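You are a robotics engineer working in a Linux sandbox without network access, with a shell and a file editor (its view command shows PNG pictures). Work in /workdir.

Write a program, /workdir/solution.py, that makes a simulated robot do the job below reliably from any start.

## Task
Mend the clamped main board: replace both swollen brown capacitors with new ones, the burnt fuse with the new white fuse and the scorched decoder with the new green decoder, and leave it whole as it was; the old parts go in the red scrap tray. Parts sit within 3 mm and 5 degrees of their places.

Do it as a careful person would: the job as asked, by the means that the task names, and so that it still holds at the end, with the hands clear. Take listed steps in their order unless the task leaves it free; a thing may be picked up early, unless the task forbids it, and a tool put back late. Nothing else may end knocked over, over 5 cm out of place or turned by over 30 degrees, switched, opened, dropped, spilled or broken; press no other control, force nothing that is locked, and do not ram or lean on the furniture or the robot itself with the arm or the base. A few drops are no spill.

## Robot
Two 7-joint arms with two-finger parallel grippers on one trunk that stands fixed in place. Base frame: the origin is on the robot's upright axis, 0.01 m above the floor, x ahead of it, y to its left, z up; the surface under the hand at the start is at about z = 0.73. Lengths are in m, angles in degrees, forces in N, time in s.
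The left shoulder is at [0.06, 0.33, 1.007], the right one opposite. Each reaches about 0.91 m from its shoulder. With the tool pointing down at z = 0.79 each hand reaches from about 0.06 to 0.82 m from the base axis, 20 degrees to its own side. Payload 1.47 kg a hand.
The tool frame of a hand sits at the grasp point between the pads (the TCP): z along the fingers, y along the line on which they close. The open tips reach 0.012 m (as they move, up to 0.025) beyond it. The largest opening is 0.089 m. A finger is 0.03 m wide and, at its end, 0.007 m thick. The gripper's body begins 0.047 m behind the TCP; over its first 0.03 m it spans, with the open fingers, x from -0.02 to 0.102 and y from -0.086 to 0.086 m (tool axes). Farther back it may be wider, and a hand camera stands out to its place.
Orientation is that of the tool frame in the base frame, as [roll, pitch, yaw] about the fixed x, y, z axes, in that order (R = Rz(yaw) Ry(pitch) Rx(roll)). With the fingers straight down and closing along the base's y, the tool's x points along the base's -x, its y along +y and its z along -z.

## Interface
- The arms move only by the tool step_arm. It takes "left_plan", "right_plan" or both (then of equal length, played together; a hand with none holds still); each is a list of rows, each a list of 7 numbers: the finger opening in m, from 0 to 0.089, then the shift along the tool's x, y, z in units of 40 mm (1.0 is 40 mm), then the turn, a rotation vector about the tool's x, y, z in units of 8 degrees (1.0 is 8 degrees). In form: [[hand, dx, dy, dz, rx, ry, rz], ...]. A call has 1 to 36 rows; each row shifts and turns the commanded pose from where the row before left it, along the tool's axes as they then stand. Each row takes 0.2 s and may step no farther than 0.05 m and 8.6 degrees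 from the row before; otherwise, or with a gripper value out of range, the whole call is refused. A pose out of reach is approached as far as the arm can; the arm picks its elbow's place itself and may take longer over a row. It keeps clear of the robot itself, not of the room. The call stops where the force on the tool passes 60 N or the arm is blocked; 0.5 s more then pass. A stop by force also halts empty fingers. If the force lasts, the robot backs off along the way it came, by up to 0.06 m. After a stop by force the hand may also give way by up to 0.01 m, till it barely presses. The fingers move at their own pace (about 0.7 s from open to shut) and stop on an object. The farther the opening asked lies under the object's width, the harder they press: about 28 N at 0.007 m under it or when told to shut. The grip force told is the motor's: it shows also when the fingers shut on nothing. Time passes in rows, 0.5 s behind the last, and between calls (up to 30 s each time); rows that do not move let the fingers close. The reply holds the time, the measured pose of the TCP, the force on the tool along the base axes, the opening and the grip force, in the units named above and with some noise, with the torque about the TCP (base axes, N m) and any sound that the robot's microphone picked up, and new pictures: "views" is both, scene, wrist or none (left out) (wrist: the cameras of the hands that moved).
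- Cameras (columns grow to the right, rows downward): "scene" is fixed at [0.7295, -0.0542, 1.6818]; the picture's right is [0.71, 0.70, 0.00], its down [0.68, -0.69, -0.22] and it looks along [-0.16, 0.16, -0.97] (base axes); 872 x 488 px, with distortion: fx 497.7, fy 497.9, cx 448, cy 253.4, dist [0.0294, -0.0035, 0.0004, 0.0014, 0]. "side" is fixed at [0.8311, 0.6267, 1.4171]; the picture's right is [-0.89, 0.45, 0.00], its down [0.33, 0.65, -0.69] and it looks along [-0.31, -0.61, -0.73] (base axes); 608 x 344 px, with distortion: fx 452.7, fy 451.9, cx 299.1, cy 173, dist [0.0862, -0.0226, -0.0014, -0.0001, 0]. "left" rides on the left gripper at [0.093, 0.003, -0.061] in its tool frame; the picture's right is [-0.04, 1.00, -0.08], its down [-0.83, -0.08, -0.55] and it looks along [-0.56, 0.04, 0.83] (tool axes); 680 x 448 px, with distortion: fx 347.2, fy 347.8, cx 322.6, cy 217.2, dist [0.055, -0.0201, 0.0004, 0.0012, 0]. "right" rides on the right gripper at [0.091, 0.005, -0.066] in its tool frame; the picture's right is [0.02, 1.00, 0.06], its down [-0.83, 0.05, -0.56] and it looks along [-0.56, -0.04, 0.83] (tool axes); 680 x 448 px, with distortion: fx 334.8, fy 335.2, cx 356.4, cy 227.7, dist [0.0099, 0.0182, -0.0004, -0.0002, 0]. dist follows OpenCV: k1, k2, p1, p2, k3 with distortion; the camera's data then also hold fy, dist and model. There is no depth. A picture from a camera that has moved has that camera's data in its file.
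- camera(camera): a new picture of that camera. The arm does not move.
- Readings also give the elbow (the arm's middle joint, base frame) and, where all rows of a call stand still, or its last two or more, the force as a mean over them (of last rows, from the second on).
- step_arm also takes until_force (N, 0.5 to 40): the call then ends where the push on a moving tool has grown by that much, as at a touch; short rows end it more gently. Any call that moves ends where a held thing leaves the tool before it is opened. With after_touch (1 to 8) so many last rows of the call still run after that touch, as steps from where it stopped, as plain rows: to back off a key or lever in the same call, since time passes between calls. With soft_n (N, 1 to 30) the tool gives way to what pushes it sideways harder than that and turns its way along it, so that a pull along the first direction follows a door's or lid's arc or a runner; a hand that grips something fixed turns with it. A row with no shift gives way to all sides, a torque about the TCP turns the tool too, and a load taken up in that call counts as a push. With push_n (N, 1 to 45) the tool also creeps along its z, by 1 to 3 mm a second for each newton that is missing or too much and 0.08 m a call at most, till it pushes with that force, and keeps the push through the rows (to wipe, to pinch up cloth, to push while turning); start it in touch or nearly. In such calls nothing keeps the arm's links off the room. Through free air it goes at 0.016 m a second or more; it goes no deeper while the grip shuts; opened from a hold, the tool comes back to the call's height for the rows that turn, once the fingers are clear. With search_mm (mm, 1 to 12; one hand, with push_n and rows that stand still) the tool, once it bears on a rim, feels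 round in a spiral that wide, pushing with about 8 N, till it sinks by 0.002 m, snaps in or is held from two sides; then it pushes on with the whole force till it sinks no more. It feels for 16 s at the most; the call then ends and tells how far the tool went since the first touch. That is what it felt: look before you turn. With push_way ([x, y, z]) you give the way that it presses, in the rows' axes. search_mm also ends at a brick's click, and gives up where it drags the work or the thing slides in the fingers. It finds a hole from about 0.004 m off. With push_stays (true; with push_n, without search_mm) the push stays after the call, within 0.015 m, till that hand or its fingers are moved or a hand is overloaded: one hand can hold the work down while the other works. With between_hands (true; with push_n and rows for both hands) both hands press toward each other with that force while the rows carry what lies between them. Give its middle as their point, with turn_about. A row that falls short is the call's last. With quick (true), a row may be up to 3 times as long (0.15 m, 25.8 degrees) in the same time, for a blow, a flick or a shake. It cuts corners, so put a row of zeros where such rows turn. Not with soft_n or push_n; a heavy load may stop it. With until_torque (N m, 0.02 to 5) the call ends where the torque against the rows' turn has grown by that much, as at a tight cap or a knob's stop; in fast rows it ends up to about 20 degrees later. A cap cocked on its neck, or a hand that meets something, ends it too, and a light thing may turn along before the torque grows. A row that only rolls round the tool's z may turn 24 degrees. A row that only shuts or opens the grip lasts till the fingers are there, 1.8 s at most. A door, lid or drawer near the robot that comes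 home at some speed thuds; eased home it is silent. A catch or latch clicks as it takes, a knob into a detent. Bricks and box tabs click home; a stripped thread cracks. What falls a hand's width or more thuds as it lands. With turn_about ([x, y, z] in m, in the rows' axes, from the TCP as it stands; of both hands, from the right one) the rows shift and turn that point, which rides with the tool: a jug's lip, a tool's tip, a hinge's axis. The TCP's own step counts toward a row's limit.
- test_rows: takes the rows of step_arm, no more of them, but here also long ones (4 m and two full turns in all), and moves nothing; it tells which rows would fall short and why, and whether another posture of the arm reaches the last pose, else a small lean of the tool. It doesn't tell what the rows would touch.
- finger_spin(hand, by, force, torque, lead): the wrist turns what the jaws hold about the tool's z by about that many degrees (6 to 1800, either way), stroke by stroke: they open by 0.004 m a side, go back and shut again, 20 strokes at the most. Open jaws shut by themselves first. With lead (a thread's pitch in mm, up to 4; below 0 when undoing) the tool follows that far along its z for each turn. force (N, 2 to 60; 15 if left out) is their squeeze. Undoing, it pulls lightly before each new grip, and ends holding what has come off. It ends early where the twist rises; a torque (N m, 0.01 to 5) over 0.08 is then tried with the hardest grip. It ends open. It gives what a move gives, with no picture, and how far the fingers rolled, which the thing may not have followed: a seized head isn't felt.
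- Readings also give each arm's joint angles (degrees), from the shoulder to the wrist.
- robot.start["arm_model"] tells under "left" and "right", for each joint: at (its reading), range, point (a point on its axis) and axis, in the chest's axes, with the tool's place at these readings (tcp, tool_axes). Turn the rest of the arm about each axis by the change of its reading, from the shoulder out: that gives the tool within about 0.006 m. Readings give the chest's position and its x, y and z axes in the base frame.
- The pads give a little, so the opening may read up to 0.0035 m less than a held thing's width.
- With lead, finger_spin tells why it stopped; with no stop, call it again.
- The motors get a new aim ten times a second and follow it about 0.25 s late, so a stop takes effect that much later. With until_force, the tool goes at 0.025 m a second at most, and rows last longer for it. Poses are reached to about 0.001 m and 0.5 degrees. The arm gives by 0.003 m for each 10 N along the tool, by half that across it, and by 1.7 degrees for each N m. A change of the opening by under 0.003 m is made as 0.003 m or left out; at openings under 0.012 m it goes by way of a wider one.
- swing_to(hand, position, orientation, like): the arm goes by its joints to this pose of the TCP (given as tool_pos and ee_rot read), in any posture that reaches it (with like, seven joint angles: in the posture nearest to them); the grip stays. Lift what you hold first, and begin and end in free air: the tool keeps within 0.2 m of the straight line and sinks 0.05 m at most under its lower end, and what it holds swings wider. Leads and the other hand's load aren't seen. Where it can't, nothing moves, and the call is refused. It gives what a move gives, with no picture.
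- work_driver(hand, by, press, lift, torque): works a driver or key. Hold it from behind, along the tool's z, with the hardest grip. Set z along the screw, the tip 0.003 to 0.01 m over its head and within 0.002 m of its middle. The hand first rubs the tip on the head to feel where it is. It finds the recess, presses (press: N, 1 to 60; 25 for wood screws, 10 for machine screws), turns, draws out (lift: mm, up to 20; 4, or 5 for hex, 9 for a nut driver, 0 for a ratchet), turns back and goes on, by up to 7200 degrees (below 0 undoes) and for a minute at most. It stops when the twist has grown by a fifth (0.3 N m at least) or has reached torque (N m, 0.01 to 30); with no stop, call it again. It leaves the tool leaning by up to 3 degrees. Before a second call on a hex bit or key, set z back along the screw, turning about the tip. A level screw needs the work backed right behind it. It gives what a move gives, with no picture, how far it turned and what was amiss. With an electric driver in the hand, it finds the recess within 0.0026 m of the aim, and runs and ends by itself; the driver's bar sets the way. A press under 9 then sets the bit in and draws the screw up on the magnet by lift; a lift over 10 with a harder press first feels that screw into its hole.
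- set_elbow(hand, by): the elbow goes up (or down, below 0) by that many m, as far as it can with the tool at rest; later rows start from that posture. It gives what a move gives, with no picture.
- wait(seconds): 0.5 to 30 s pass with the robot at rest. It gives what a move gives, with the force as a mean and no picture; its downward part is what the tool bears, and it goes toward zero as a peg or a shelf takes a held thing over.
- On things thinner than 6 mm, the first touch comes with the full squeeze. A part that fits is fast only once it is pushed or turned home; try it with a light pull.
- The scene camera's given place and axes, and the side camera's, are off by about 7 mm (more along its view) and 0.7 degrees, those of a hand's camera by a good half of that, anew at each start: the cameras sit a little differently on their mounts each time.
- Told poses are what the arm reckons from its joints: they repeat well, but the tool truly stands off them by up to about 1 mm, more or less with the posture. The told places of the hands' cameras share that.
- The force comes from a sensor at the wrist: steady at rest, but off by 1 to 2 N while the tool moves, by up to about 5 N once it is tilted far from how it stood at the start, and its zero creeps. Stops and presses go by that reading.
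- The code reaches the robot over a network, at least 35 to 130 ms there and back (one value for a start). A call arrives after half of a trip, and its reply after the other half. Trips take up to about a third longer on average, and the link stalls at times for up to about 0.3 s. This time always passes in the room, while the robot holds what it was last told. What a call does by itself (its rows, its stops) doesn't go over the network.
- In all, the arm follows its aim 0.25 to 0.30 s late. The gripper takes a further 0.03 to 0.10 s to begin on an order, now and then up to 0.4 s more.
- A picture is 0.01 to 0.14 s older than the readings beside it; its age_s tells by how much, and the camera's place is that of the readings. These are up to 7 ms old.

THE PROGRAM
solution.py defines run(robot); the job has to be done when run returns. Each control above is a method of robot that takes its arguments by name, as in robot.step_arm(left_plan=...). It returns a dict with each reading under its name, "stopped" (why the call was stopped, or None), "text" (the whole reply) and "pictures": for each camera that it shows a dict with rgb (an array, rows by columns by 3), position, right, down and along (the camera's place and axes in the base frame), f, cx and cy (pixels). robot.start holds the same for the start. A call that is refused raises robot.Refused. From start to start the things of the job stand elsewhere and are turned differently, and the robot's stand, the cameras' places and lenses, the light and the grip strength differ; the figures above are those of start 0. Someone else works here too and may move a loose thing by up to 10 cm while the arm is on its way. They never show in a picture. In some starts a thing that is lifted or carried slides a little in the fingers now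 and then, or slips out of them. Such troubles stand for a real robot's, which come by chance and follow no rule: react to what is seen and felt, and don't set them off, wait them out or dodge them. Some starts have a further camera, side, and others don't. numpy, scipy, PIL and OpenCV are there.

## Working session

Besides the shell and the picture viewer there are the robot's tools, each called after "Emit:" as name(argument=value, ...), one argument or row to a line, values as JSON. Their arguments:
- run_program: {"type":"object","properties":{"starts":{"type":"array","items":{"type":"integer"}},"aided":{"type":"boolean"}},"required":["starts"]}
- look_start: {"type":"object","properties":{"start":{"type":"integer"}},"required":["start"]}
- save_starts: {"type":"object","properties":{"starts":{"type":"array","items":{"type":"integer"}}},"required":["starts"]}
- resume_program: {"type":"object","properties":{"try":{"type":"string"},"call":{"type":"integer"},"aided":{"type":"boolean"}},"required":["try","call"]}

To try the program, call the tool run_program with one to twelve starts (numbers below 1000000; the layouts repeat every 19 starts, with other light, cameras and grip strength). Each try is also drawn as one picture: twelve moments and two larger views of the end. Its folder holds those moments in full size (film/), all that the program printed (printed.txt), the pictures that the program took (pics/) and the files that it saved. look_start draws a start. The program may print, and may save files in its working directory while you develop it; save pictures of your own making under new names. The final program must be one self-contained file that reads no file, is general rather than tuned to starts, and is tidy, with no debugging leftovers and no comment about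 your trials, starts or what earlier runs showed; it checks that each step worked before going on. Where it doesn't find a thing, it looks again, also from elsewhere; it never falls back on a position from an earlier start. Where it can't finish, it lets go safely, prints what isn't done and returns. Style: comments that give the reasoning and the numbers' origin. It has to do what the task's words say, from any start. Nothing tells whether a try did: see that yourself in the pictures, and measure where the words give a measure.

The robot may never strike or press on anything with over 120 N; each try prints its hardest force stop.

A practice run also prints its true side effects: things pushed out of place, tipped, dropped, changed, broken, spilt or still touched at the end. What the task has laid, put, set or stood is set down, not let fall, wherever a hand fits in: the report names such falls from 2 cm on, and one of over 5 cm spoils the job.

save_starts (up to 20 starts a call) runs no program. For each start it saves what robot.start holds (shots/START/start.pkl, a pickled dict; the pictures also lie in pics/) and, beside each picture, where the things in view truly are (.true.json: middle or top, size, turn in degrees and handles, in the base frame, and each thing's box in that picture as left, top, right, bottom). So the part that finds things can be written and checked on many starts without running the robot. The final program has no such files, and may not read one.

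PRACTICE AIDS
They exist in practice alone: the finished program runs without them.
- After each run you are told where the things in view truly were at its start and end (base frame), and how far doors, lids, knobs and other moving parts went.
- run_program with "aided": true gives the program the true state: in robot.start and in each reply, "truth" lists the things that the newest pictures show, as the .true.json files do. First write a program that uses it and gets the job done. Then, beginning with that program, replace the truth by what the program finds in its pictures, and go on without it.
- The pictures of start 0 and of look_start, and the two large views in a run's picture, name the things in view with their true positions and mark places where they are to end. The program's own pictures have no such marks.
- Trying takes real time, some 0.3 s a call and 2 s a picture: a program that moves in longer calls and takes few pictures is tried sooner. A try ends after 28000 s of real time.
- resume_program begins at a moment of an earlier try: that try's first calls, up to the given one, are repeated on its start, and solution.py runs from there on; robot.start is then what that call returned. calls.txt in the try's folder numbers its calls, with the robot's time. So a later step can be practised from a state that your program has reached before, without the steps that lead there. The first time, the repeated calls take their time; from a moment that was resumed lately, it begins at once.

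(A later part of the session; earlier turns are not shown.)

```bash
cd /workdir && cat src/b2_parts.py src/b3_bench.py
```

```text
# ---------------------------------------------------------------- the parts
# All things of the job share one scale k, which is measured on the board. The sizes here are in mm
# at k = 1, read off close-up pictures. A part's frame lies at its body's middle and is parallel to
# the board's when the part is seated.

class Grip:
    """A hand's pose on a part, the part's width between the pads, and a cost: lower is better."""

    def __init__(self, t, width, cost):
        self.t, self.width, self.cost = t, width, cost

    def on(self, t):
        return Grip(t @ self.t, self.width, self.cost)

    def clear(self, boxes, play):
        """Whether the hand is free, both shut on the part and open by that much more."""
        return hand_clear(self.t, self.width + play, boxes) and hand_clear(self.t, self.width, boxes)


class Kind:
    """A kind of part."""

    PRONG_LENGTH = 5.1
    lying = pose()          # turns it onto its side, with its longest extent along x
    prongs = ()             # pins or tabs as (x, size along x, size along y); they key it to its socket
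    round = False           # whether it may roll about its long axis
    yaw_step, tilts = 180, (0, -10, 10, -20, 20, -30, 30)      # of a hand that holds it at its seat

    def __init__(self, name, tone):
        self.name, self.tone = name, tone
        self.size = np.ptp(self.body, axis=0)
        self.footprint = np.abs(self.lying[:3, :3] @ self.size)
        self.solid = np.vstack([self.body] + [np.array([x * MM, 0, -self.size[2] / 2 - self.PRONG_LENGTH * MM])
                                              for x, _, _ in self.prongs])

    def box(self, t, k):
        return Box(t, -k * (self.size / 2 + bool(self.prongs) * self.PRONG_LENGTH * MM * Z), k * self.size / 2)

    def outlines(self, view, place, k, behind=()):
        return [Outline(view, self.body * k, self.tone, place, 0.8, behind)]

    def marks(self, view, place, t, k):
        """More outlines for a part near pose t, once it is known which way round it is: its prongs."""
        bottom, body = -self.size[2] / 2 / MM, Box(t, -k * self.size / 2, k * self.size / 2)
        return [Outline(view, k * block((x - size_x / 2, -size_y / 2, bottom - self.PRONG_LENGTH),
                                        (x + size_x / 2, size_y / 2, bottom)), white, place, 1, [body])
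                for x, size_x, size_y in self.prongs]

    def roll(self, view, t, k):
        """The turn about its own axis that its outline leaves open; none if it is not round."""
        return pose()

    def refine(self, views, t, k, behind, spread, reaches=(5, 3, 2)):
        """The pose near t that fits the views best, and its support."""
        outlines = [outline for view in views for outline in self.outlines(view, lambda x: moved(t, x), k, behind)]
        x, support = fit(outlines, spread, reaches)
        return moved(t, x), support

    def spot(self, rgb, seen, points, k, count):
        """Likely poses of such parts in a level map, as (score, pose); 1 is a clear find."""
        likeness = ramp(self.tone(rgb), 0.25, 0.55) * seen
        patches = ndimage.label(likeness > 0.5)[0]
        areas = np.bincount(patches.ravel()) * np.linalg.norm(points[0, 1, :2] - points[0, 0, :2]) ** 2
        likeness *= (patches == 0) | (areas[patches] < 4 * np.prod(self.footprint[:2] * k))      # not the cloth
        return [(score / 0.6, t @ self.lying)
                for score, t in best_rectangles(likeness, points, self.footprint[:2] * k, count=count)]

    def seat_grips(self, k):
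        """The ways to hold the part by its top as it goes in or out, in the part's frame."""
        for depth, tilt, yaw in itertools.product(self.depths, self.tilts, range(0, 360, self.yaw_step)):
            attitude = pointing_down(yaw, tilt)
            width = k * np.ptp(self.body @ attitude[:3, 1])
            yield Grip(placed(attitude, tip(width) * Z, (k * self.size[2] / 2 - depth * MM) * Z), width,
                       abs(tilt) / 25 + (self.depths[0] - depth) / 4)

    def flatness(self, t):
        """1 for a part that lies on its side, 0 for one that stands on end or on edge."""
        length, _, thickness = (t @ inverse(self.lying))[2, :3]
        return np.sqrt(max(1 - length ** 2, 0)) if self.round else abs(thickness)

    def rest_frame(self, t):
        """For a loose part: z upward as far as its shape allows, and x along its longer side."""
        axes = list((t @ inverse(self.lying))[:3, :3].T)
        if self.round and self.flatness(t) > 0.7:
            up = Z - axes[0] * axes[0][2]
        else:
            up = axes.pop(np.abs(axes)[:, 2].argmax())
        return frame(up * up[2], np.cross(up * up[2], axes[0]), t[:3, 3])

    def extent(self, t, k):
        """The box round a loose part, prongs included."""
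        corners = apply(inverse(self.rest_frame(t)) @ t, self.solid * k)
        return Box(self.rest_frame(t), corners.min(0), corners.max(0))

    def loose_grip(self, box, yaw, tilt=0, roll=0, slide=0.0, raised=0.0):
        """A grip on a loose part with that extent. The middle of the tips, or with a tilt their lower
        corner, lies `slide` from its middle toward the camera, and `reach` less `raised` below it."""
        across, width = pointing_down(yaw, 0, roll), 2 * box.half[1 - yaw // 90 % 2]
        hand = placed(across @ turn(Y, tilt), lowest_point(width, tilt), apply(across, [slide, 0, self.reach * MM - raised]))
        return Grip(box.t @ hand, width, (abs(tilt) + abs(roll)) / 40 + (abs(slide) + 3 * raised) / 0.02)

    def any_grips(self, t, k):
        """All ways to lift a loose part; its prongs, or a fuse's ends, give the poorest hold."""
        box = self.extent(t, k)
        for yaw, tilt, raised in itertools.product((0, 90, 180, 270), (0, -20, 20, 40), (0, 0.5, 0.8)):
            farthest = max(box.half[yaw // 90 % 2] - 6 * MM + (0 if tilt else FINGER_HALF_WIDTH - 3 * MM), 0)
            rolls = (0, -15, 15, -30, 30) if self.round and self.flatness(t) > 0.7 and not yaw % 180 else (0,)
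            for roll, slide in itertools.product(rolls, np.unique(np.linspace(-farthest, farthest, 5))):
                grip = self.loose_grip(box, yaw, tilt, roll, slide, raised * self.reach * MM)
                grip.cost += 1.5 * (abs(grip.t[:3, 1] @ t[:3, 2 if self.prongs else 0]) > 0.7)
                yield grip

    def ready_grips(self, t, k):
        """The grips on a loose part from which it can be fitted. A part with prongs is held by the
        11 mm next to them, prongs to the camera, which leaves its top to the other hand."""
        box = self.extent(t, k)
        yaw = 90 * round(heading(-t[:3, 2] @ box.t[:3, :3]) / 90)
        slide = k * (self.size[2] - self.PRONG_LENGTH * MM) / 2 - 10.5 * MM + FINGER_HALF_WIDTH
        return [self.loose_grip(box, yaw, 0, roll, slide) for roll in ((0, -15, 15) if self.round else (0,))]


class Capacitor(Kind):
    body = np.vstack([drum(7.6, -11.4, 11.4), drum(8.25, -10.75, 10.75)])
    lying, round, prongs = turn(Y, 90), True, ((-3.8, 1, 3), (3.8, 3, 1))
    yaw_step, depths, reach, entry = 30, (14.5, 12), 7, 4.7
    TOP = 11.6      # the level of its bare metal top, which is 13 mm across

    def marks(self, view, place, t, k):
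        """The glossy sleeve mirrors the fingers beside it, but the top's edge is always sharp."""
        facing = unit(apply(inverse(t), view.t[:3, 3]))[2] > 0.3
        return [Outline(view, drum(6.5, self.TOP, self.TOP) * k, white, place)] * int(facing)

    def roll(self, view, t, k):
        """The least turn that lays its axes on the cross that is scored in its top."""
        angles = np.arange(-45, 315, 0.5)
        spokes = np.array([[(r * np.cos(a), r * np.sin(a), self.TOP) for a in np.radians(angles)]
                           for r in np.linspace(2, 4.5, 6)])
        darkness = dark(view.colours(view.project(apply(t, spokes * k * MM)))).reshape(-1, 180).mean(0)
        lines = -ndimage.gaussian_filter1d(darkness, 14, order=2, mode="wrap")
        return turn(Z, angles[lines.argmax()])


class Decoder(Kind):
    body, lying, prongs = block((-15, -3, -8.4), (15, 3, 8.4)), turn(X, 90), ((-4.3, 13.6, 1.2), (9, 5.2, 1.2))
    depths, reach, entry = (12, 9), 2.6, 2.2


class Cover(Kind):
    body = block((-22.75, -15.9, -13.35), (22.75, 15.9, 13.35))
    yaw_step, depths, entry = 90, (18,), 2.3


class Fuse(Kind):
    body, round, reach, entry = apply(turn(Y, 90), drum(2.25, -12, 12)), True, 2.0, 3.3
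    barrel = apply(turn(Y, 90), drum(2.3, -7, 7))

    def outlines(self, view, place, k, behind=()):
        """The barrel has a colour of its own; the end caps mirror their surroundings."""
        return [Outline(view, self.barrel * k, self.tone, place, 0.3, behind),
                Outline(view, self.body * k, self.tone, place, 1, behind)]

    def spot(self, rgb, seen, points, k, count):
        """It may differ little from the table, but nothing else there is a short thin bar."""
        found = best_rectangles(self.tone(rgb) - 0.7 * red(rgb), points, self.footprint[:2] * k, ridge_score,
                                ndimage.binary_erosion(seen, iterations=3), count)
        return [(score / 0.15, t) for score, t in found]

    def ready_grips(self, t, k):
        """The clips are closer together than a finger is wide, so only a finger's corner fits."""
        return [self.loose_grip(self.extent(t, k), yaw, 40) for yaw in (0, 180)]

    def seat_grips(self, k):
        return self.ready_grips(pose(), k)


CAPACITOR, OLD_CAPACITOR = Capacitor("new capacitor", blue), Capacitor("swollen capacitor", dark)
DECODER, OLD_DECODER = Decoder("new decoder", green), Decoder("scorched decoder", dark)
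FUSE, OLD_FUSE = Fuse("new fuse", white), Fuse("burnt fuse", dark)
COVER = Cover("shield cover", white)


def measure_loose(kind, views, guess, k, behind):
    """A loose part's pose and its support. A stripe or a neighbour may have misled the first guess,
    or the part may stand on end or lean on something, so while it fits badly, such poses are tried."""
    fits, flat = [], kind.rest_frame(guess)
    turns = [(turn(Z, yaw), 0) for yaw in (0, 25, -25, 90)] + [(pose(), aside) for aside in (3, -3)]
    turns += [(turn(Z, yaw) @ turn(axis, angle), 0) for angle in (90, 25, -25) for yaw in (0, 90)
              for axis in ((Y,) if kind.round else (X, Y))]
    for turned, aside in turns:
        lift = np.ptp(apply(turned @ kind.lying, kind.body)[:, 2]) - kind.footprint[2]
        start = flat @ shift((0, aside * MM, k * lift / 2)) @ turned @ kind.lying
        fits.append(kind.refine(views, start, k, behind, (4, 4, 3, 5, 5, 10), (8, 5, 3, 2, 2)))
        if fits[-1][1] > 0.75:
            break
    return max(fits, key=lambda found: found[1])


def keying_evidence(kind, view, t, k):
    """How well a picture shows the prongs, and a capacitor's stripe and top, where pose t puts them."""
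    eye, bottom, evidence = apply(inverse(t), view.t[:3, 3]), -kind.size[2] / 2 / MM, 0
    across = unit(np.cross(Z, eye))
    pixel = np.linalg.norm(eye) / view.lens[0, 0] / k / MM

    def colours(points, behind=()):
        points = apply(t, np.asarray(points) * k * MM)
        return view.colours(view.project(points)), view.sees(points, behind)

    body = [Box(t, -k * kind.size / 2, k * kind.size / 2)]
    for x, size_x, size_y in kind.prongs:       # each prong has two long edges
        half = (abs(across[0]) * size_x + abs(across[1]) * size_y) / 2
        line = np.linspace((x, 0, bottom - 1.5), (x, 0, bottom - 4.5), 6)
        for side in (-across, across):
            (inner, outer), seen = colours([line + side * max(half - 1.5 * pixel, 0),
                                            line + side * (half + 1.5 * pixel)], body)
            contrast = seen.all(0) @ np.log((inner + 15) / (outer + 15)) / len(line)
            evidence += min(np.sqrt(np.mean(contrast ** 2)), 0.8)
    if kind is CAPACITOR:
        ring = drum(1, 0, 0)[:36] / MM
        rgb, seen = colours([ring * 8.25 + z * Z for z in range(-9, 10, 3)])
        seen &= ring @ unit(eye * [1, 1, 0]) > 0.35
        stripe = seen & (ring[:, 0] < -0.92)        # 45 degrees wide, on the -x side, and not blue
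        evidence += ((1 - 2 * ramp(blue(rgb), 0.05, 0.3)) * stripe).sum() / 35
        end, end_seen = colours(ring * 4 + kind.TOP * np.sign(eye[2]) * Z)
        if abs(eye[2]) > 0.25 * np.linalg.norm(eye) and seen.any() and end_seen.any():
            # In red light the metal top is brighter than the blue sleeve; the underside is not.
            metal = np.log((np.median(end[end_seen, 0]) + 15) / (np.percentile(rgb[seen, 0], 30) + 15))
            evidence += np.sign(eye[2]) * (ramp(metal, 0, 0.5) - 0.5)
    return evidence


def key_turn(kind, sightings, k, step=10):
    """The turn of a part within its own outline that the sightings (view, pose) bear out best."""
    turns = (turn(X, end) @ turn(Z, roll) for end in (0, 180) for roll in range(0, 360, step if kind.round else 180))
    return max(turns, key=lambda turned: sum(keying_evidence(kind, view, t @ turned, k) for view, t in sightings))


# ---------------------------------------------------------------- the bench

class Seat:
    """A place on the board: the kinds that come out of it and go into it, and their middle in mm."""

    def __init__(self, old, new, place):
        self.old, self.new, self.place = old, new, np.array(place) * MM
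        self.holds = old


class Bench:
    """What is known of the things on the table. The board's frame lies in the middle of its top,
    with x toward the shield cover; the mat's likewise, with x toward the tray."""

    PLATE = block((-76, -45.8, -0.5), (76, 45.8, 0))
    MAT_TOP, TABLE_TOP = -19.2, -25.35
    CLAMP = (((-80, -50, MAT_TOP), (80, 50, -12)), ((-76, -46, -12), (76, 46, 0)))
    FITTINGS = (((-21, 10, 0), (-7, 24, 2.5)), ((32, -44, 0), (68, -25, 11)),                     # chip, jacks
                ((-15.5, -34.2, 0), (-9.3, -25.8, 11)), ((5.3, -34.2, 0), (11.5, -25.8, 11)),     # fuse clips
                ((-58, -26, 0), (-42, -17, 5.5)), ((-58, 18, 0), (-42, 27, 5.5)),                 # sockets
                ((21, 10, 0), (52, 17, 5.5)))
    MAT = ((-250, -79.5, TABLE_TOP - MAT_TOP), (250, 79.5, 0))
    HOLDERS = (((-187.5, 36, 0), (-172.5, 44, 8.4)), ((-141.5, 36, 0), (-126.5, 44, 8.4)),        # pink, fixed to the mat
               ((-193.2, -21, 0), (-188.8, -9, 8.4)), ((-175.2, -21, 0), (-170.8, -9, 8.4)),
               ((-142.5, -22.2, 0), (-114.5, -15.8, 8.4)))
    TRAY = np.array([51.5, 43.5, 22]) * MM     # half its length and width, and its height

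    def __init__(self):
        # Until the survey, only the height counts: the table is at about 0.73 and the clamp 3 cm high.
        self.board, self.k = shift((0.6, 0, 0.77)), 1.28
        self.capacitors = [Seat(OLD_CAPACITOR, CAPACITOR, (-50.3, y, 16.9)) for y in (22.8, -21.3)]
        self.fuse = Seat(OLD_FUSE, FUSE, (-2.2, -29.1, 7.4))
        self.decoder = Seat(OLD_DECODER, DECODER, (36.1, 13.65, 13.9))
        self.cover = Seat(COVER, COVER, (36.1, 13.65, 13.65))
        self.seats = [*self.capacitors, self.fuse, self.decoder, self.cover]
        self.mat = self.tray = self.tray_size = self.board_print = self.cover_print = None
        self.loose = []      # (kind, pose) of the parts that were last seen lying about

    def level(self, height):
        return self.board[2, 3] + height * self.k * MM

    def boxes(self, t, corners):
        return [Box(t, *np.multiply(pair, self.k * MM)) for pair in corners]

    def seated(self, seat):
        return self.board @ shift(seat.place * self.k)

    def on_board(self, but=()):
        return self.boxes(self.board, self.FITTINGS) + [seat.holds.box(self.seated(seat), self.k)
                                                        for seat in self.seats if seat.holds and seat not in but]

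    def tray_walls(self):
        x, y, z = self.tray_size
        return [Box(self.tray, (s * x, s * y, 0), corner) for s in (-1, 1)
                for corner in ((s * (x - 4 * MM), -s * y, z), (-s * x, s * (y - 4 * MM), z))]

    def fixtures(self, but=()):
        """All that stands on the mat."""
        boxes = self.boxes(self.board, self.CLAMP) + self.on_board(but)
        return boxes if self.mat is None else boxes + self.boxes(self.mat, self.HOLDERS) + self.tray_walls()

    def obstacles(self, margin=0.0, but=()):
        """All that a hand must keep off, widened by the margin, but for some seats' parts."""
        boxes = [Box(shift(self.level(self.TABLE_TOP) * Z), (-2, -2, -1), (2, 2, 0))] + self.fixtures(but)
        if self.mat is not None:
            boxes += self.boxes(self.mat, [self.MAT])
        boxes += [kind.extent(t, self.k) for kind, t in self.loose]
        return [box.widened(margin) for box in boxes]

    def has_room(self, box):
        """Whether a box stays out of the mat and what stands on it, as far as their places are known."""
        points = box.surface(0.005)
        return all(other.distance(points).min() > -1.5 * MM for other in self.fixtures() + self.boxes(self.mat, [self.MAT]))

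    def off_mat(self, points):
        """How far points lie beyond the mat's edge; below 0 on the mat."""
        return (np.abs(apply(inverse(self.mat), points)[..., :2]) - np.multiply(self.MAT[1][:2], self.k * MM)).max(-1)

    def onto_ground(self, points):
        height = self.level(np.where(self.off_mat(points) < 0, self.MAT_TOP, self.TABLE_TOP))
        return points * [1, 1, 0] + np.multiply.outer(height, Z)

    def bare(self, view, points):
        """Which points of the ground are in sight, and which of them show mere mat or table."""
        around = self.onto_ground(grid(self.mat, 0.35, 0.2, 0.01))
        samples, usable = view.ground(around, self.fixtures())
        rgb, seen = view.ground(points, self.fixtures())
        return seen, seen & (resembles(rgb, samples[usable & (self.off_mat(around) < 0)])
                             | resembles(rgb, samples[usable & (self.off_mat(around) > 0)]))

    def spot_loose(self, view, middle, half, step):
        """The likely new parts in a square of the ground, as (score, kind, pose). A part has bare
        ground round it, unlike a fold of cloth, and what is taken for one part is not used again."""
        ground = self.onto_ground(grid(shift(middle), half, half, step))
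        seen, bare = (cv2.blur(np.float32(mask), (int(0.08 / step),) * 2) for mask in self.bare(view, ground))
        taken = [box.widened(1.5 * MM) for box in self.fixtures()] + [Box(self.tray, self.tray_size * [-1, -1, 0], self.tray_size)]
        taken += [kind.box(t, self.k).widened(5 * MM) for kind, t in self.loose if kind is COVER]
        found = []
        for kind, count in ((CAPACITOR, 3), (DECODER, 1), (FUSE, 2)):
            points = ground + kind.footprint[2] * self.k / 2 * Z
            rgb, free = view.ground(points, taken)
            for score, t in kind.spot(rgb, free, points, self.k, count):
                at = np.linalg.norm(points - t[:3, 3], axis=-1).argmin()
                if score > 0.4 and bare.flat[at] > 0.5 * seen.flat[at]:
                    found.append((score, kind, t))
                    taken.append(Box(t, -self.k * kind.size * [0.55, 0.55, 0.85], self.k * kind.size * [0.55, 0.55, 0.85]))
        return found
```

```bash
cd /workdir && cat src/c_arm.py; cat build.sh; cat dev/log.py
```

```text
# ---------------------------------------------------------------- the arms

class Slipped(Failed):
    """What the hand held has left it."""


class NoWay(Failed):
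    """The robot refused a move."""


class Arm:
    """One arm: its kinematics, its readings, its plain moves and its feeling for forces."""

    def __init__(self, robot, name, heard):
        self.robot, self.name = robot, name
        self.heard = heard                      # the sounds since they were last cleared; both arms share them
        self.side = 1 if name == "left" else -1
        model = robot.start["arm_model"][name]
        chest = pose(np.array(robot.start["chest axes"]).T, robot.start["chest position"])
        self.zero, self.limits = np.array(model["at"]), np.array(model["range"])
        self.pivots, self.axes = apply(chest, model["point"]), unit(np.array(model["axis"]) @ chest[:3, :3].T)
        self.tool = chest @ pose(np.array(model["tool_axes"]).T, model["tcp"])
        self.shoulder = self.pivots[0]
        self.load, self.held = None, None       # the kind of part in the hand, and its pose in the tool's frame
        self.level = None                       # the hand's attitude when it took the part
        self.read(robot.start)
        self.aim, self.grip, self.tare = self.at, min(self.width, OPEN), self.force
        self.eye = inverse(self.at) @ View(robot.start["pictures"][name]).t
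        self.eye_correction = np.zeros(6)

    def read(self, reply):
        rotation = Rotation.from_euler("xyz", reply[self.name + "_ee_rot"], degrees=True).as_matrix()
        self.at = pose(rotation, reply[self.name + "_tool_pos"])
        self.force = np.array(reply[self.name + "_force"])
        self.width = reply[self.name + "_grip_width"]
        self.joints = np.array(reply[self.name + "_joint angles"])
        self.heard.update(sound for sound in ("pop", "snap") if sound in str(reply.get("heard")))

    def forward(self, joints):
        """The tool's pose, and each joint's pivot and axis, at these joint angles."""
        t, pivots, axes = pose(), [], []
        for pivot, axis, angle in zip(self.pivots, self.axes, joints - self.zero):
            pivots.append(t[:3, :3] @ pivot + t[:3, 3])
            axes.append(t[:3, :3] @ axis)
            step = turn(axis, angle)
            step[:3, 3] = pivot - step[:3, :3] @ pivot
            t = t @ step
        return t @ self.tool, np.array(pivots), np.array(axes)

    def solve(self, target, joints):
        """Joint angles for a pose by damped least squares, or None. Joint 3, which swivels the
        elbow, keeps its angle. A radian weighs as much as 0.3 m, about the hand's length."""
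        joints = np.array(joints, float)
        for _ in range(25):
            t, pivots, axes = self.forward(joints)
            miss = np.r_[target[:3, 3] - t[:3, 3], 0.3 * t[:3, :3] @ np.radians(turn_between(t, target))]
            if np.linalg.norm(miss) < MM:
                joints[6] = (joints[6] + 180) % 360 - 180
                return joints
            jacobian = np.vstack([np.cross(axes, t[:3, 3] - pivots).T, 0.3 * axes.T])
            jacobian[:, 2] = 0
            step = np.degrees(jacobian.T @ np.linalg.solve(jacobian @ jacobian.T + 1e-4 * np.eye(6), miss))
            joints += step * min(1, 30 / np.abs(step[:6]).max())
            joints[:6] = np.clip(joints[:6], *self.limits[:6].T)
        return None

    def at_ease(self, joints):
        """Whether short moves are possible all round: every joint 15 degrees off its limits, and the
        elbow neither straight (23 degrees) nor so folded that the hand nears the upper arm (165)."""
        return (joints is not None and 50 < joints[3] < 154
                and np.all((joints > self.limits[:, 0] + 15) & (joints < self.limits[:, 1] - 15)))

    def posture(self, target):
        """An easy posture for a pose, or None. The elbow is up, or swivelled a little if that keeps
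        the forearm from rolling over, which would make a wide swing of the way there."""
        wrist = apply(target @ inverse(self.tool), self.pivots[6]) - 0.097 * target[:3, 2] - self.shoulder
        if not 0.22 < np.linalg.norm(wrist) < 0.72:     # upper arm 0.298 + forearm 0.351 + wrist offset 0.076
            return None
        for swivel, bend in itertools.product((0, 30, -30), (50, -50)):
            guess = [-self.side * (heading(wrist) + swivel), 30, self.side * swivel, 100, 0, bend, 0]
            joints = self.solve(target, guess)
            if self.at_ease(joints) and abs(joints[4]) < 100:
                return joints
        return None

    def reaches(self, target):
        return self.posture(target) is not None

    def strain(self, target):
        """A cost for a pose: 1 with the camera turned to the shoulder, at full stretch or folded up."""
        wrist = apply(target, -0.28 * Z) - self.shoulder
        return (1 - unit(wrist[:2]) @ target[:2, 0]) / 2 + ramp(abs(np.linalg.norm(wrist) - 0.51), 0.09, 0.22)

    def rows(self, targets, step):
        """Rows along straight lines through the targets, within the limits of a row."""
        rows, last = [], self.aim
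        for target in targets:
            way, spin = target[:3, 3] - last[:3, 3], turn_between(last, target)
            count = int(max(1, np.ceil(np.linalg.norm(way) / step - 1e-6), np.ceil(np.linalg.norm(spin) / 8)))
            for i in range(count):
                axes = blend(last, target, i / count)[:3, :3]
                rows.append([float(v) for v in (self.grip, *(way @ axes / count / 0.04), *(spin / count / 8))])
            last = target
        return rows

    def order(self, control, **arguments):
        """Make a call, take its readings, and give the reason why it was stopped, if it was."""
        try:
            reply = control(**arguments)
        except self.robot.Refused as refusal:
            raise NoWay("a move of the %s arm was refused (%s)" % (self.name, refusal))
        self.read(reply)
        stopped = reply["stopped"] or ""
        if self.load and (self.width < 2 * MM or "left the tool" in stopped):
            lost, self.load, self.aim = self.load, None, self.at
            raise Slipped("the %s slipped out of the %s hand" % (lost.name, self.name))
        return stopped

    def move(self, *targets, step=0.03, loaded=False, **options):
        """Go through the targets on straight lines. True if a touch (until_force) ended the move."""
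        rows = self.rows(targets, step)
        for first in range(0, len(rows), 36):
            stopped = self.order(self.robot.step_arm, **{self.name + "_plan": rows[first:first + 36]}, **options)
            if stopped:
                break
        distance, angle = apart(self.at, targets[-1])
        short = not loaded and (distance > (8 + np.linalg.norm(self.force)) * MM or angle > 6)
        self.aim = self.at if stopped or short else targets[-1]
        touched = "as much as was asked" in stopped
        if (stopped or short) and not touched:
            raise Failed("the %s arm did not get there (%s)" % (self.name, stopped or "out of reach"))
        return touched

    def move_by(self, way, **options):
        return self.move(shift(way) @ self.aim, **options)

    def swing(self, target, joints, halvings=3):
        """Go to a pose by the joints. A swing that the robot refuses is made in halves, and a short
        piece that it still refuses on a straight line."""
        angles = Rotation.from_matrix(target[:3, :3]).as_euler("xyz", degrees=True)
        try:
            stopped = self.order(self.robot.swing_to, hand=self.name, position=target[:3, 3].tolist(),
                                 orientation=angles.tolist(), like=joints.tolist())
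        except NoWay:
            if not halvings:
                self.move(target)
                return
            middle = (self.joints + joints) / 2
            self.swing(self.forward(middle)[0], middle, halvings - 1)
            self.swing(target, joints, halvings - 1)
            return
        self.aim = self.at if stopped else target
        if stopped:
            raise Failed("the %s arm was stopped (%s)" % (self.name, stopped))

    def settle(self, target):
        """Go to a pose exactly. Friction in the joints leaves a plain move a millimetre short; a
        shake that dies away frees them. What error is left is halved, lest it be overcorrected."""
        shake = (0, 1.6, 1.6, -1.2, -1.2, 0.9, 0.9, -0.6, -0.6, 0.3, 0.3, 0)
        for _ in range(4):
            self.move(*[shift(np.full(3, off * MM)) @ target for off in shake], step=0.012)
            error = np.linalg.norm((self.at[:3, 3] - target[:3, 3]) * [1, 1, 0.4])
            if error < 0.5 * MM and apart(self.at, target)[1] < 0.7:
                return
            self.aim = blend(target, self.at, 0.5 if error < 2 * MM else 0.9)

        self.load, self.grip = None, float(min(opening, OPEN))
        self.move(self.aim)

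    def close_on(self, kind, t, width):
        """Shut the fingers on a part at pose t. The pads may give by 3.5 mm."""
        opening, self.tare = self.grip, self.force
        self.set_grip(0)
        if abs(self.width - width) > 3.5 * MM:
            self.set_grip(opening)
            raise Failed("the %s hand missed the %s" % (self.name, kind.name))
        self.load, self.held, self.level = kind, inverse(self.at) @ t, self.at
        self.held[1, 3] = 0      # the pads centre it

    def touch(self, way):
        """Feel along a way at 10 mm/s; True if something is met. 3 N is just above the error of
        the force while the tool moves."""
        self.tare = self.force
        return self.move_by(way, step=2 * MM, until_force=3)

    def give(self):
        """How far the tool yields to a force: 0.7 mm/N, and as the arm turns about its shoulder,
        0.4 mm/N more at right angles to it."""
        out = unit((self.at[:3, 3] - self.shoulder) * [1, 1, 0])
        return (0.7 * np.eye(3) + 0.4 * (np.outer(out, Z) + np.outer(Z, out))) * MM

    def bear(self, force):
        """In touch, press down with that force (or pull, below 0) and not sideways."""
        self.move_by(0.9 * self.give() @ (self.force - self.tare - force * Z), loaded=True)

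    def press(self, force):
        """Bear down, also hard. From 30 N on the tool lags so far behind a plain move that the arm
        counts as blocked, so there the robot's own push does it, along the way that the arm gives."""
        if force < 27:
            self.bear(force)
            return
        way = -unit(self.give() @ Z)
        stopped = self.order(self.robot.step_arm, **{self.name + "_plan": self.rows([self.aim] * 8, 1)},
                             push_n=float(-force * way[2]), push_way=(way @ self.aim[:3, :3]).tolist())
        self.aim = self.at if stopped else shift(self.give() @ (self.tare - self.force)) @ self.at

    def relax(self):
        """Take the force off; the second step takes what the first has left."""
        for _ in range(2):
            self.bear(0)

    def wiggle(self):
        """In touch, circle twice by a millimetre, so that friction lets prongs slide into their slots."""
        circle = [shift(apply(turn(Z, angle), MM * X)) @ self.aim for angle in range(0, 720, 60)]
        self.move(*circle, self.aim, loaded=True)

cd /workdir; if [ "$1" = final ]; then cat src/*.py > solution.py; else cat src/*.py dev/log.py > solution.py; fi; python -c "import ast;ast.parse(open('solution.py').read())"; python -m pyflakes solution.py 2>/dev/null | head


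import pickle, time as _time, traceback as _tb
class Logged:
    def __init__(s,robot):
        s.r=robot; s.start=robot.start; s.Refused=robot.Refused; s.n=0; s.f=open('log.txt','w'); s.t0=_time.time(); s.rec=[]; s.truth={}
    def slim(s,r):
        r=dict(r); r['pictures']={c:dict(p,rgb=None) for c,p in (r.get('pictures') or {}).items()}; return r
    def state(s):
        j=s.job; b=j.bench; nm=lambda k:k and k.name
        return dict(arms=[dict(at=a.at,aim=a.aim,width=a.width,grip=a.grip,joints=a.joints,load=nm(a.load),held=a.held,level=getattr(a,'level',None),eye_correction=a.eye_correction) for a in j.arms],
            bench=dict(board=b.board.copy(),k=b.k,mat=b.mat,tray=b.tray,tray_size=b.tray_size),loose=[(nm(e[0]),*e[1:]) for e in b.loose],holds=[nm(x.holds) for x in b.seats])
    def note(s,*a): print('#',*a,file=s.f); s.f.flush()
    def __getattr__(s,name):
        def call(**k):
            try: r=getattr(s.r,name)(**k)
            except s.Refused as e: s.note('REFUSED',name,e); s.note(k); raise
            s.n+=1
            if name=='camera': s.rec.append((s.n,s.state()))
            h=k.get('hand') or ('left' if 'left_plan' in k else 'right')
            if 'time' in r and h+'_tool_pos' in r:
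                o=' '.join('%s=%s'%(a[:6],b) for a,b in k.items() if a not in('left_plan','right_plan','position','orientation','like','hand','push_way'))
                st=(r['stopped'] or '').replace('the force on the tool changed by as much as was asked','TOUCH').split('; the commanded')[0]
                print(s.n,r['time'],name[:2],h[0].upper(),len(k.get(h+'_plan',[])),o,np.array(r[h+'_tool_pos'])*1000,'F',np.array(r[h+'_force']),'w',round(r[h+'_grip_width']*1000,1),*([np.int32(r[h+'_joint angles'])] if name=='swing_to' else []),st,r.get('heard') or '',file=s.f)
                if 'search_mm' in k or 'left the' in st: s.note('TEXT',r['text'].split('\n')[0][:300])
            else: print(s.n,name,k.get('camera') or r['text'],file=s.f)
            s.f.flush(); s.last=r
            return r
        return call
def _show(v):
    if isinstance(v,np.ndarray) and v.shape==(4,4): return 'T(%s %s)'%(v[:3,3]*1000,Rotation.from_matrix(v[:3,:3]).as_euler('xyz',degrees=True).round())
    if isinstance(v,np.ndarray): return str(v*(1000 if v.shape==(3,) else 1)) if v.size<13 else '.'
    if isinstance(v,(tuple,list)): return '('+' '.join(_show(a) for a in v)+')' if len(v)<9 else '.'
    if isinstance(v,(float,np.floating)): return '%.3g'%v
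    if isinstance(v,Grip): return 'Grip(%s %.1f c%.1f)'%(_show(v.t),v.width*1000,v.cost)
    if isinstance(v,Seat): return 'seat:'+v.new.name.split()[-1]
    return getattr(v,'name',None) or (str(v) if isinstance(v,(int,bool,str,np.bool_,type(None))) else '.')
_run=run; MAXFAIL=5
def run(robot):
    import warnings; warnings.simplefilter('ignore')
    np.set_printoptions(precision=1,suppress=True,linewidth=220,formatter={'float':lambda v:'%.1f'%v,'int':str})
    L=Logged(robot); G=globals()
    def wrap(f,name,args=True):
        def g(*a,**k):
            t0=_time.process_time()
            if name in('remove','fit_new','scrap','set_aside','hand_over','inspect','set_in','press_home','let_go','pick_up','survey','drag'): L.note('>>',name,_show(a[1:]))
            try: r=f(*a,**k)
            except Failed as e:
                if not hasattr(e,'told'): e.told=1; L.note('FAILED in',name,e); L.fails=L.__dict__.get('fails',0)+1
                if L.fails>MAXFAIL: raise RuntimeError('too many failures')
                raise
            if name=='fit': L.note('  fit',[f.name for f in _tb.extract_stack(limit=3)[:2] if f.name not in('refine','g')][-1],r[0],'%.2f'%r[1])
            elif name in('measure_offered',): L.note(name,_show(a[1].held))
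            elif name=='sight': L.note(name,'held',_show(a[1].held),'off',_show(inverse(a[0].bench.seated(a[2]))@a[1].at@a[1].held))
            elif name in('register','calibrate','survey'): L.note(name,_show(a[0].bench.board),'%.4f'%a[0].bench.k,*([_show(a[0].bench.mat),_show(a[0].bench.tray)] if name=='survey' else []))
            elif r is not None or name=='examine': L.note(name,'->',_show(r),'%.1fs'%(_time.process_time()-t0))
            return r
        return g
    G['fit']=wrap(G['fit'],'fit')
    for c,names in((Repair,'remove fit_new scrap set_aside hand_over inspect set_in press_home let_go pick_up survey calibrate register examine find_cover plan_pull put_down choose_grip measure_offered sight drag'),(Bench,'spot_loose')):
        for n in names.split():
            if hasattr(c,n): setattr(c,n,wrap(getattr(c,n),n))
    _i=Repair.__init__
    def init(self,r): _i(self,r); L.job=self
    Repair.__init__=init
    _s=Arm.settle
    def settle(self,t,*a,**k): _s(self,t,*a,**k); L.note('settle',(self.at[:3,3]-t[:3,3])*1000,turn_between(t,self.at))
    Arm.settle=settle
    try: _run(L)
    except Exception: L.note(_tb.format_exc()); print(_tb.format_exc()[-400:])
    finally:
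        L.note('END real %.0f s cpu %.0f'%(_time.time()-L.t0,_time.process_time()))
        with open('rec.pkl','wb') as f: pickle.dump((L.slim(robot.start),dict(L.rec),[p and np.float16(p.image) for p in(L.job.bench.board_print,L.job.bench.cover_print)]),f)
```

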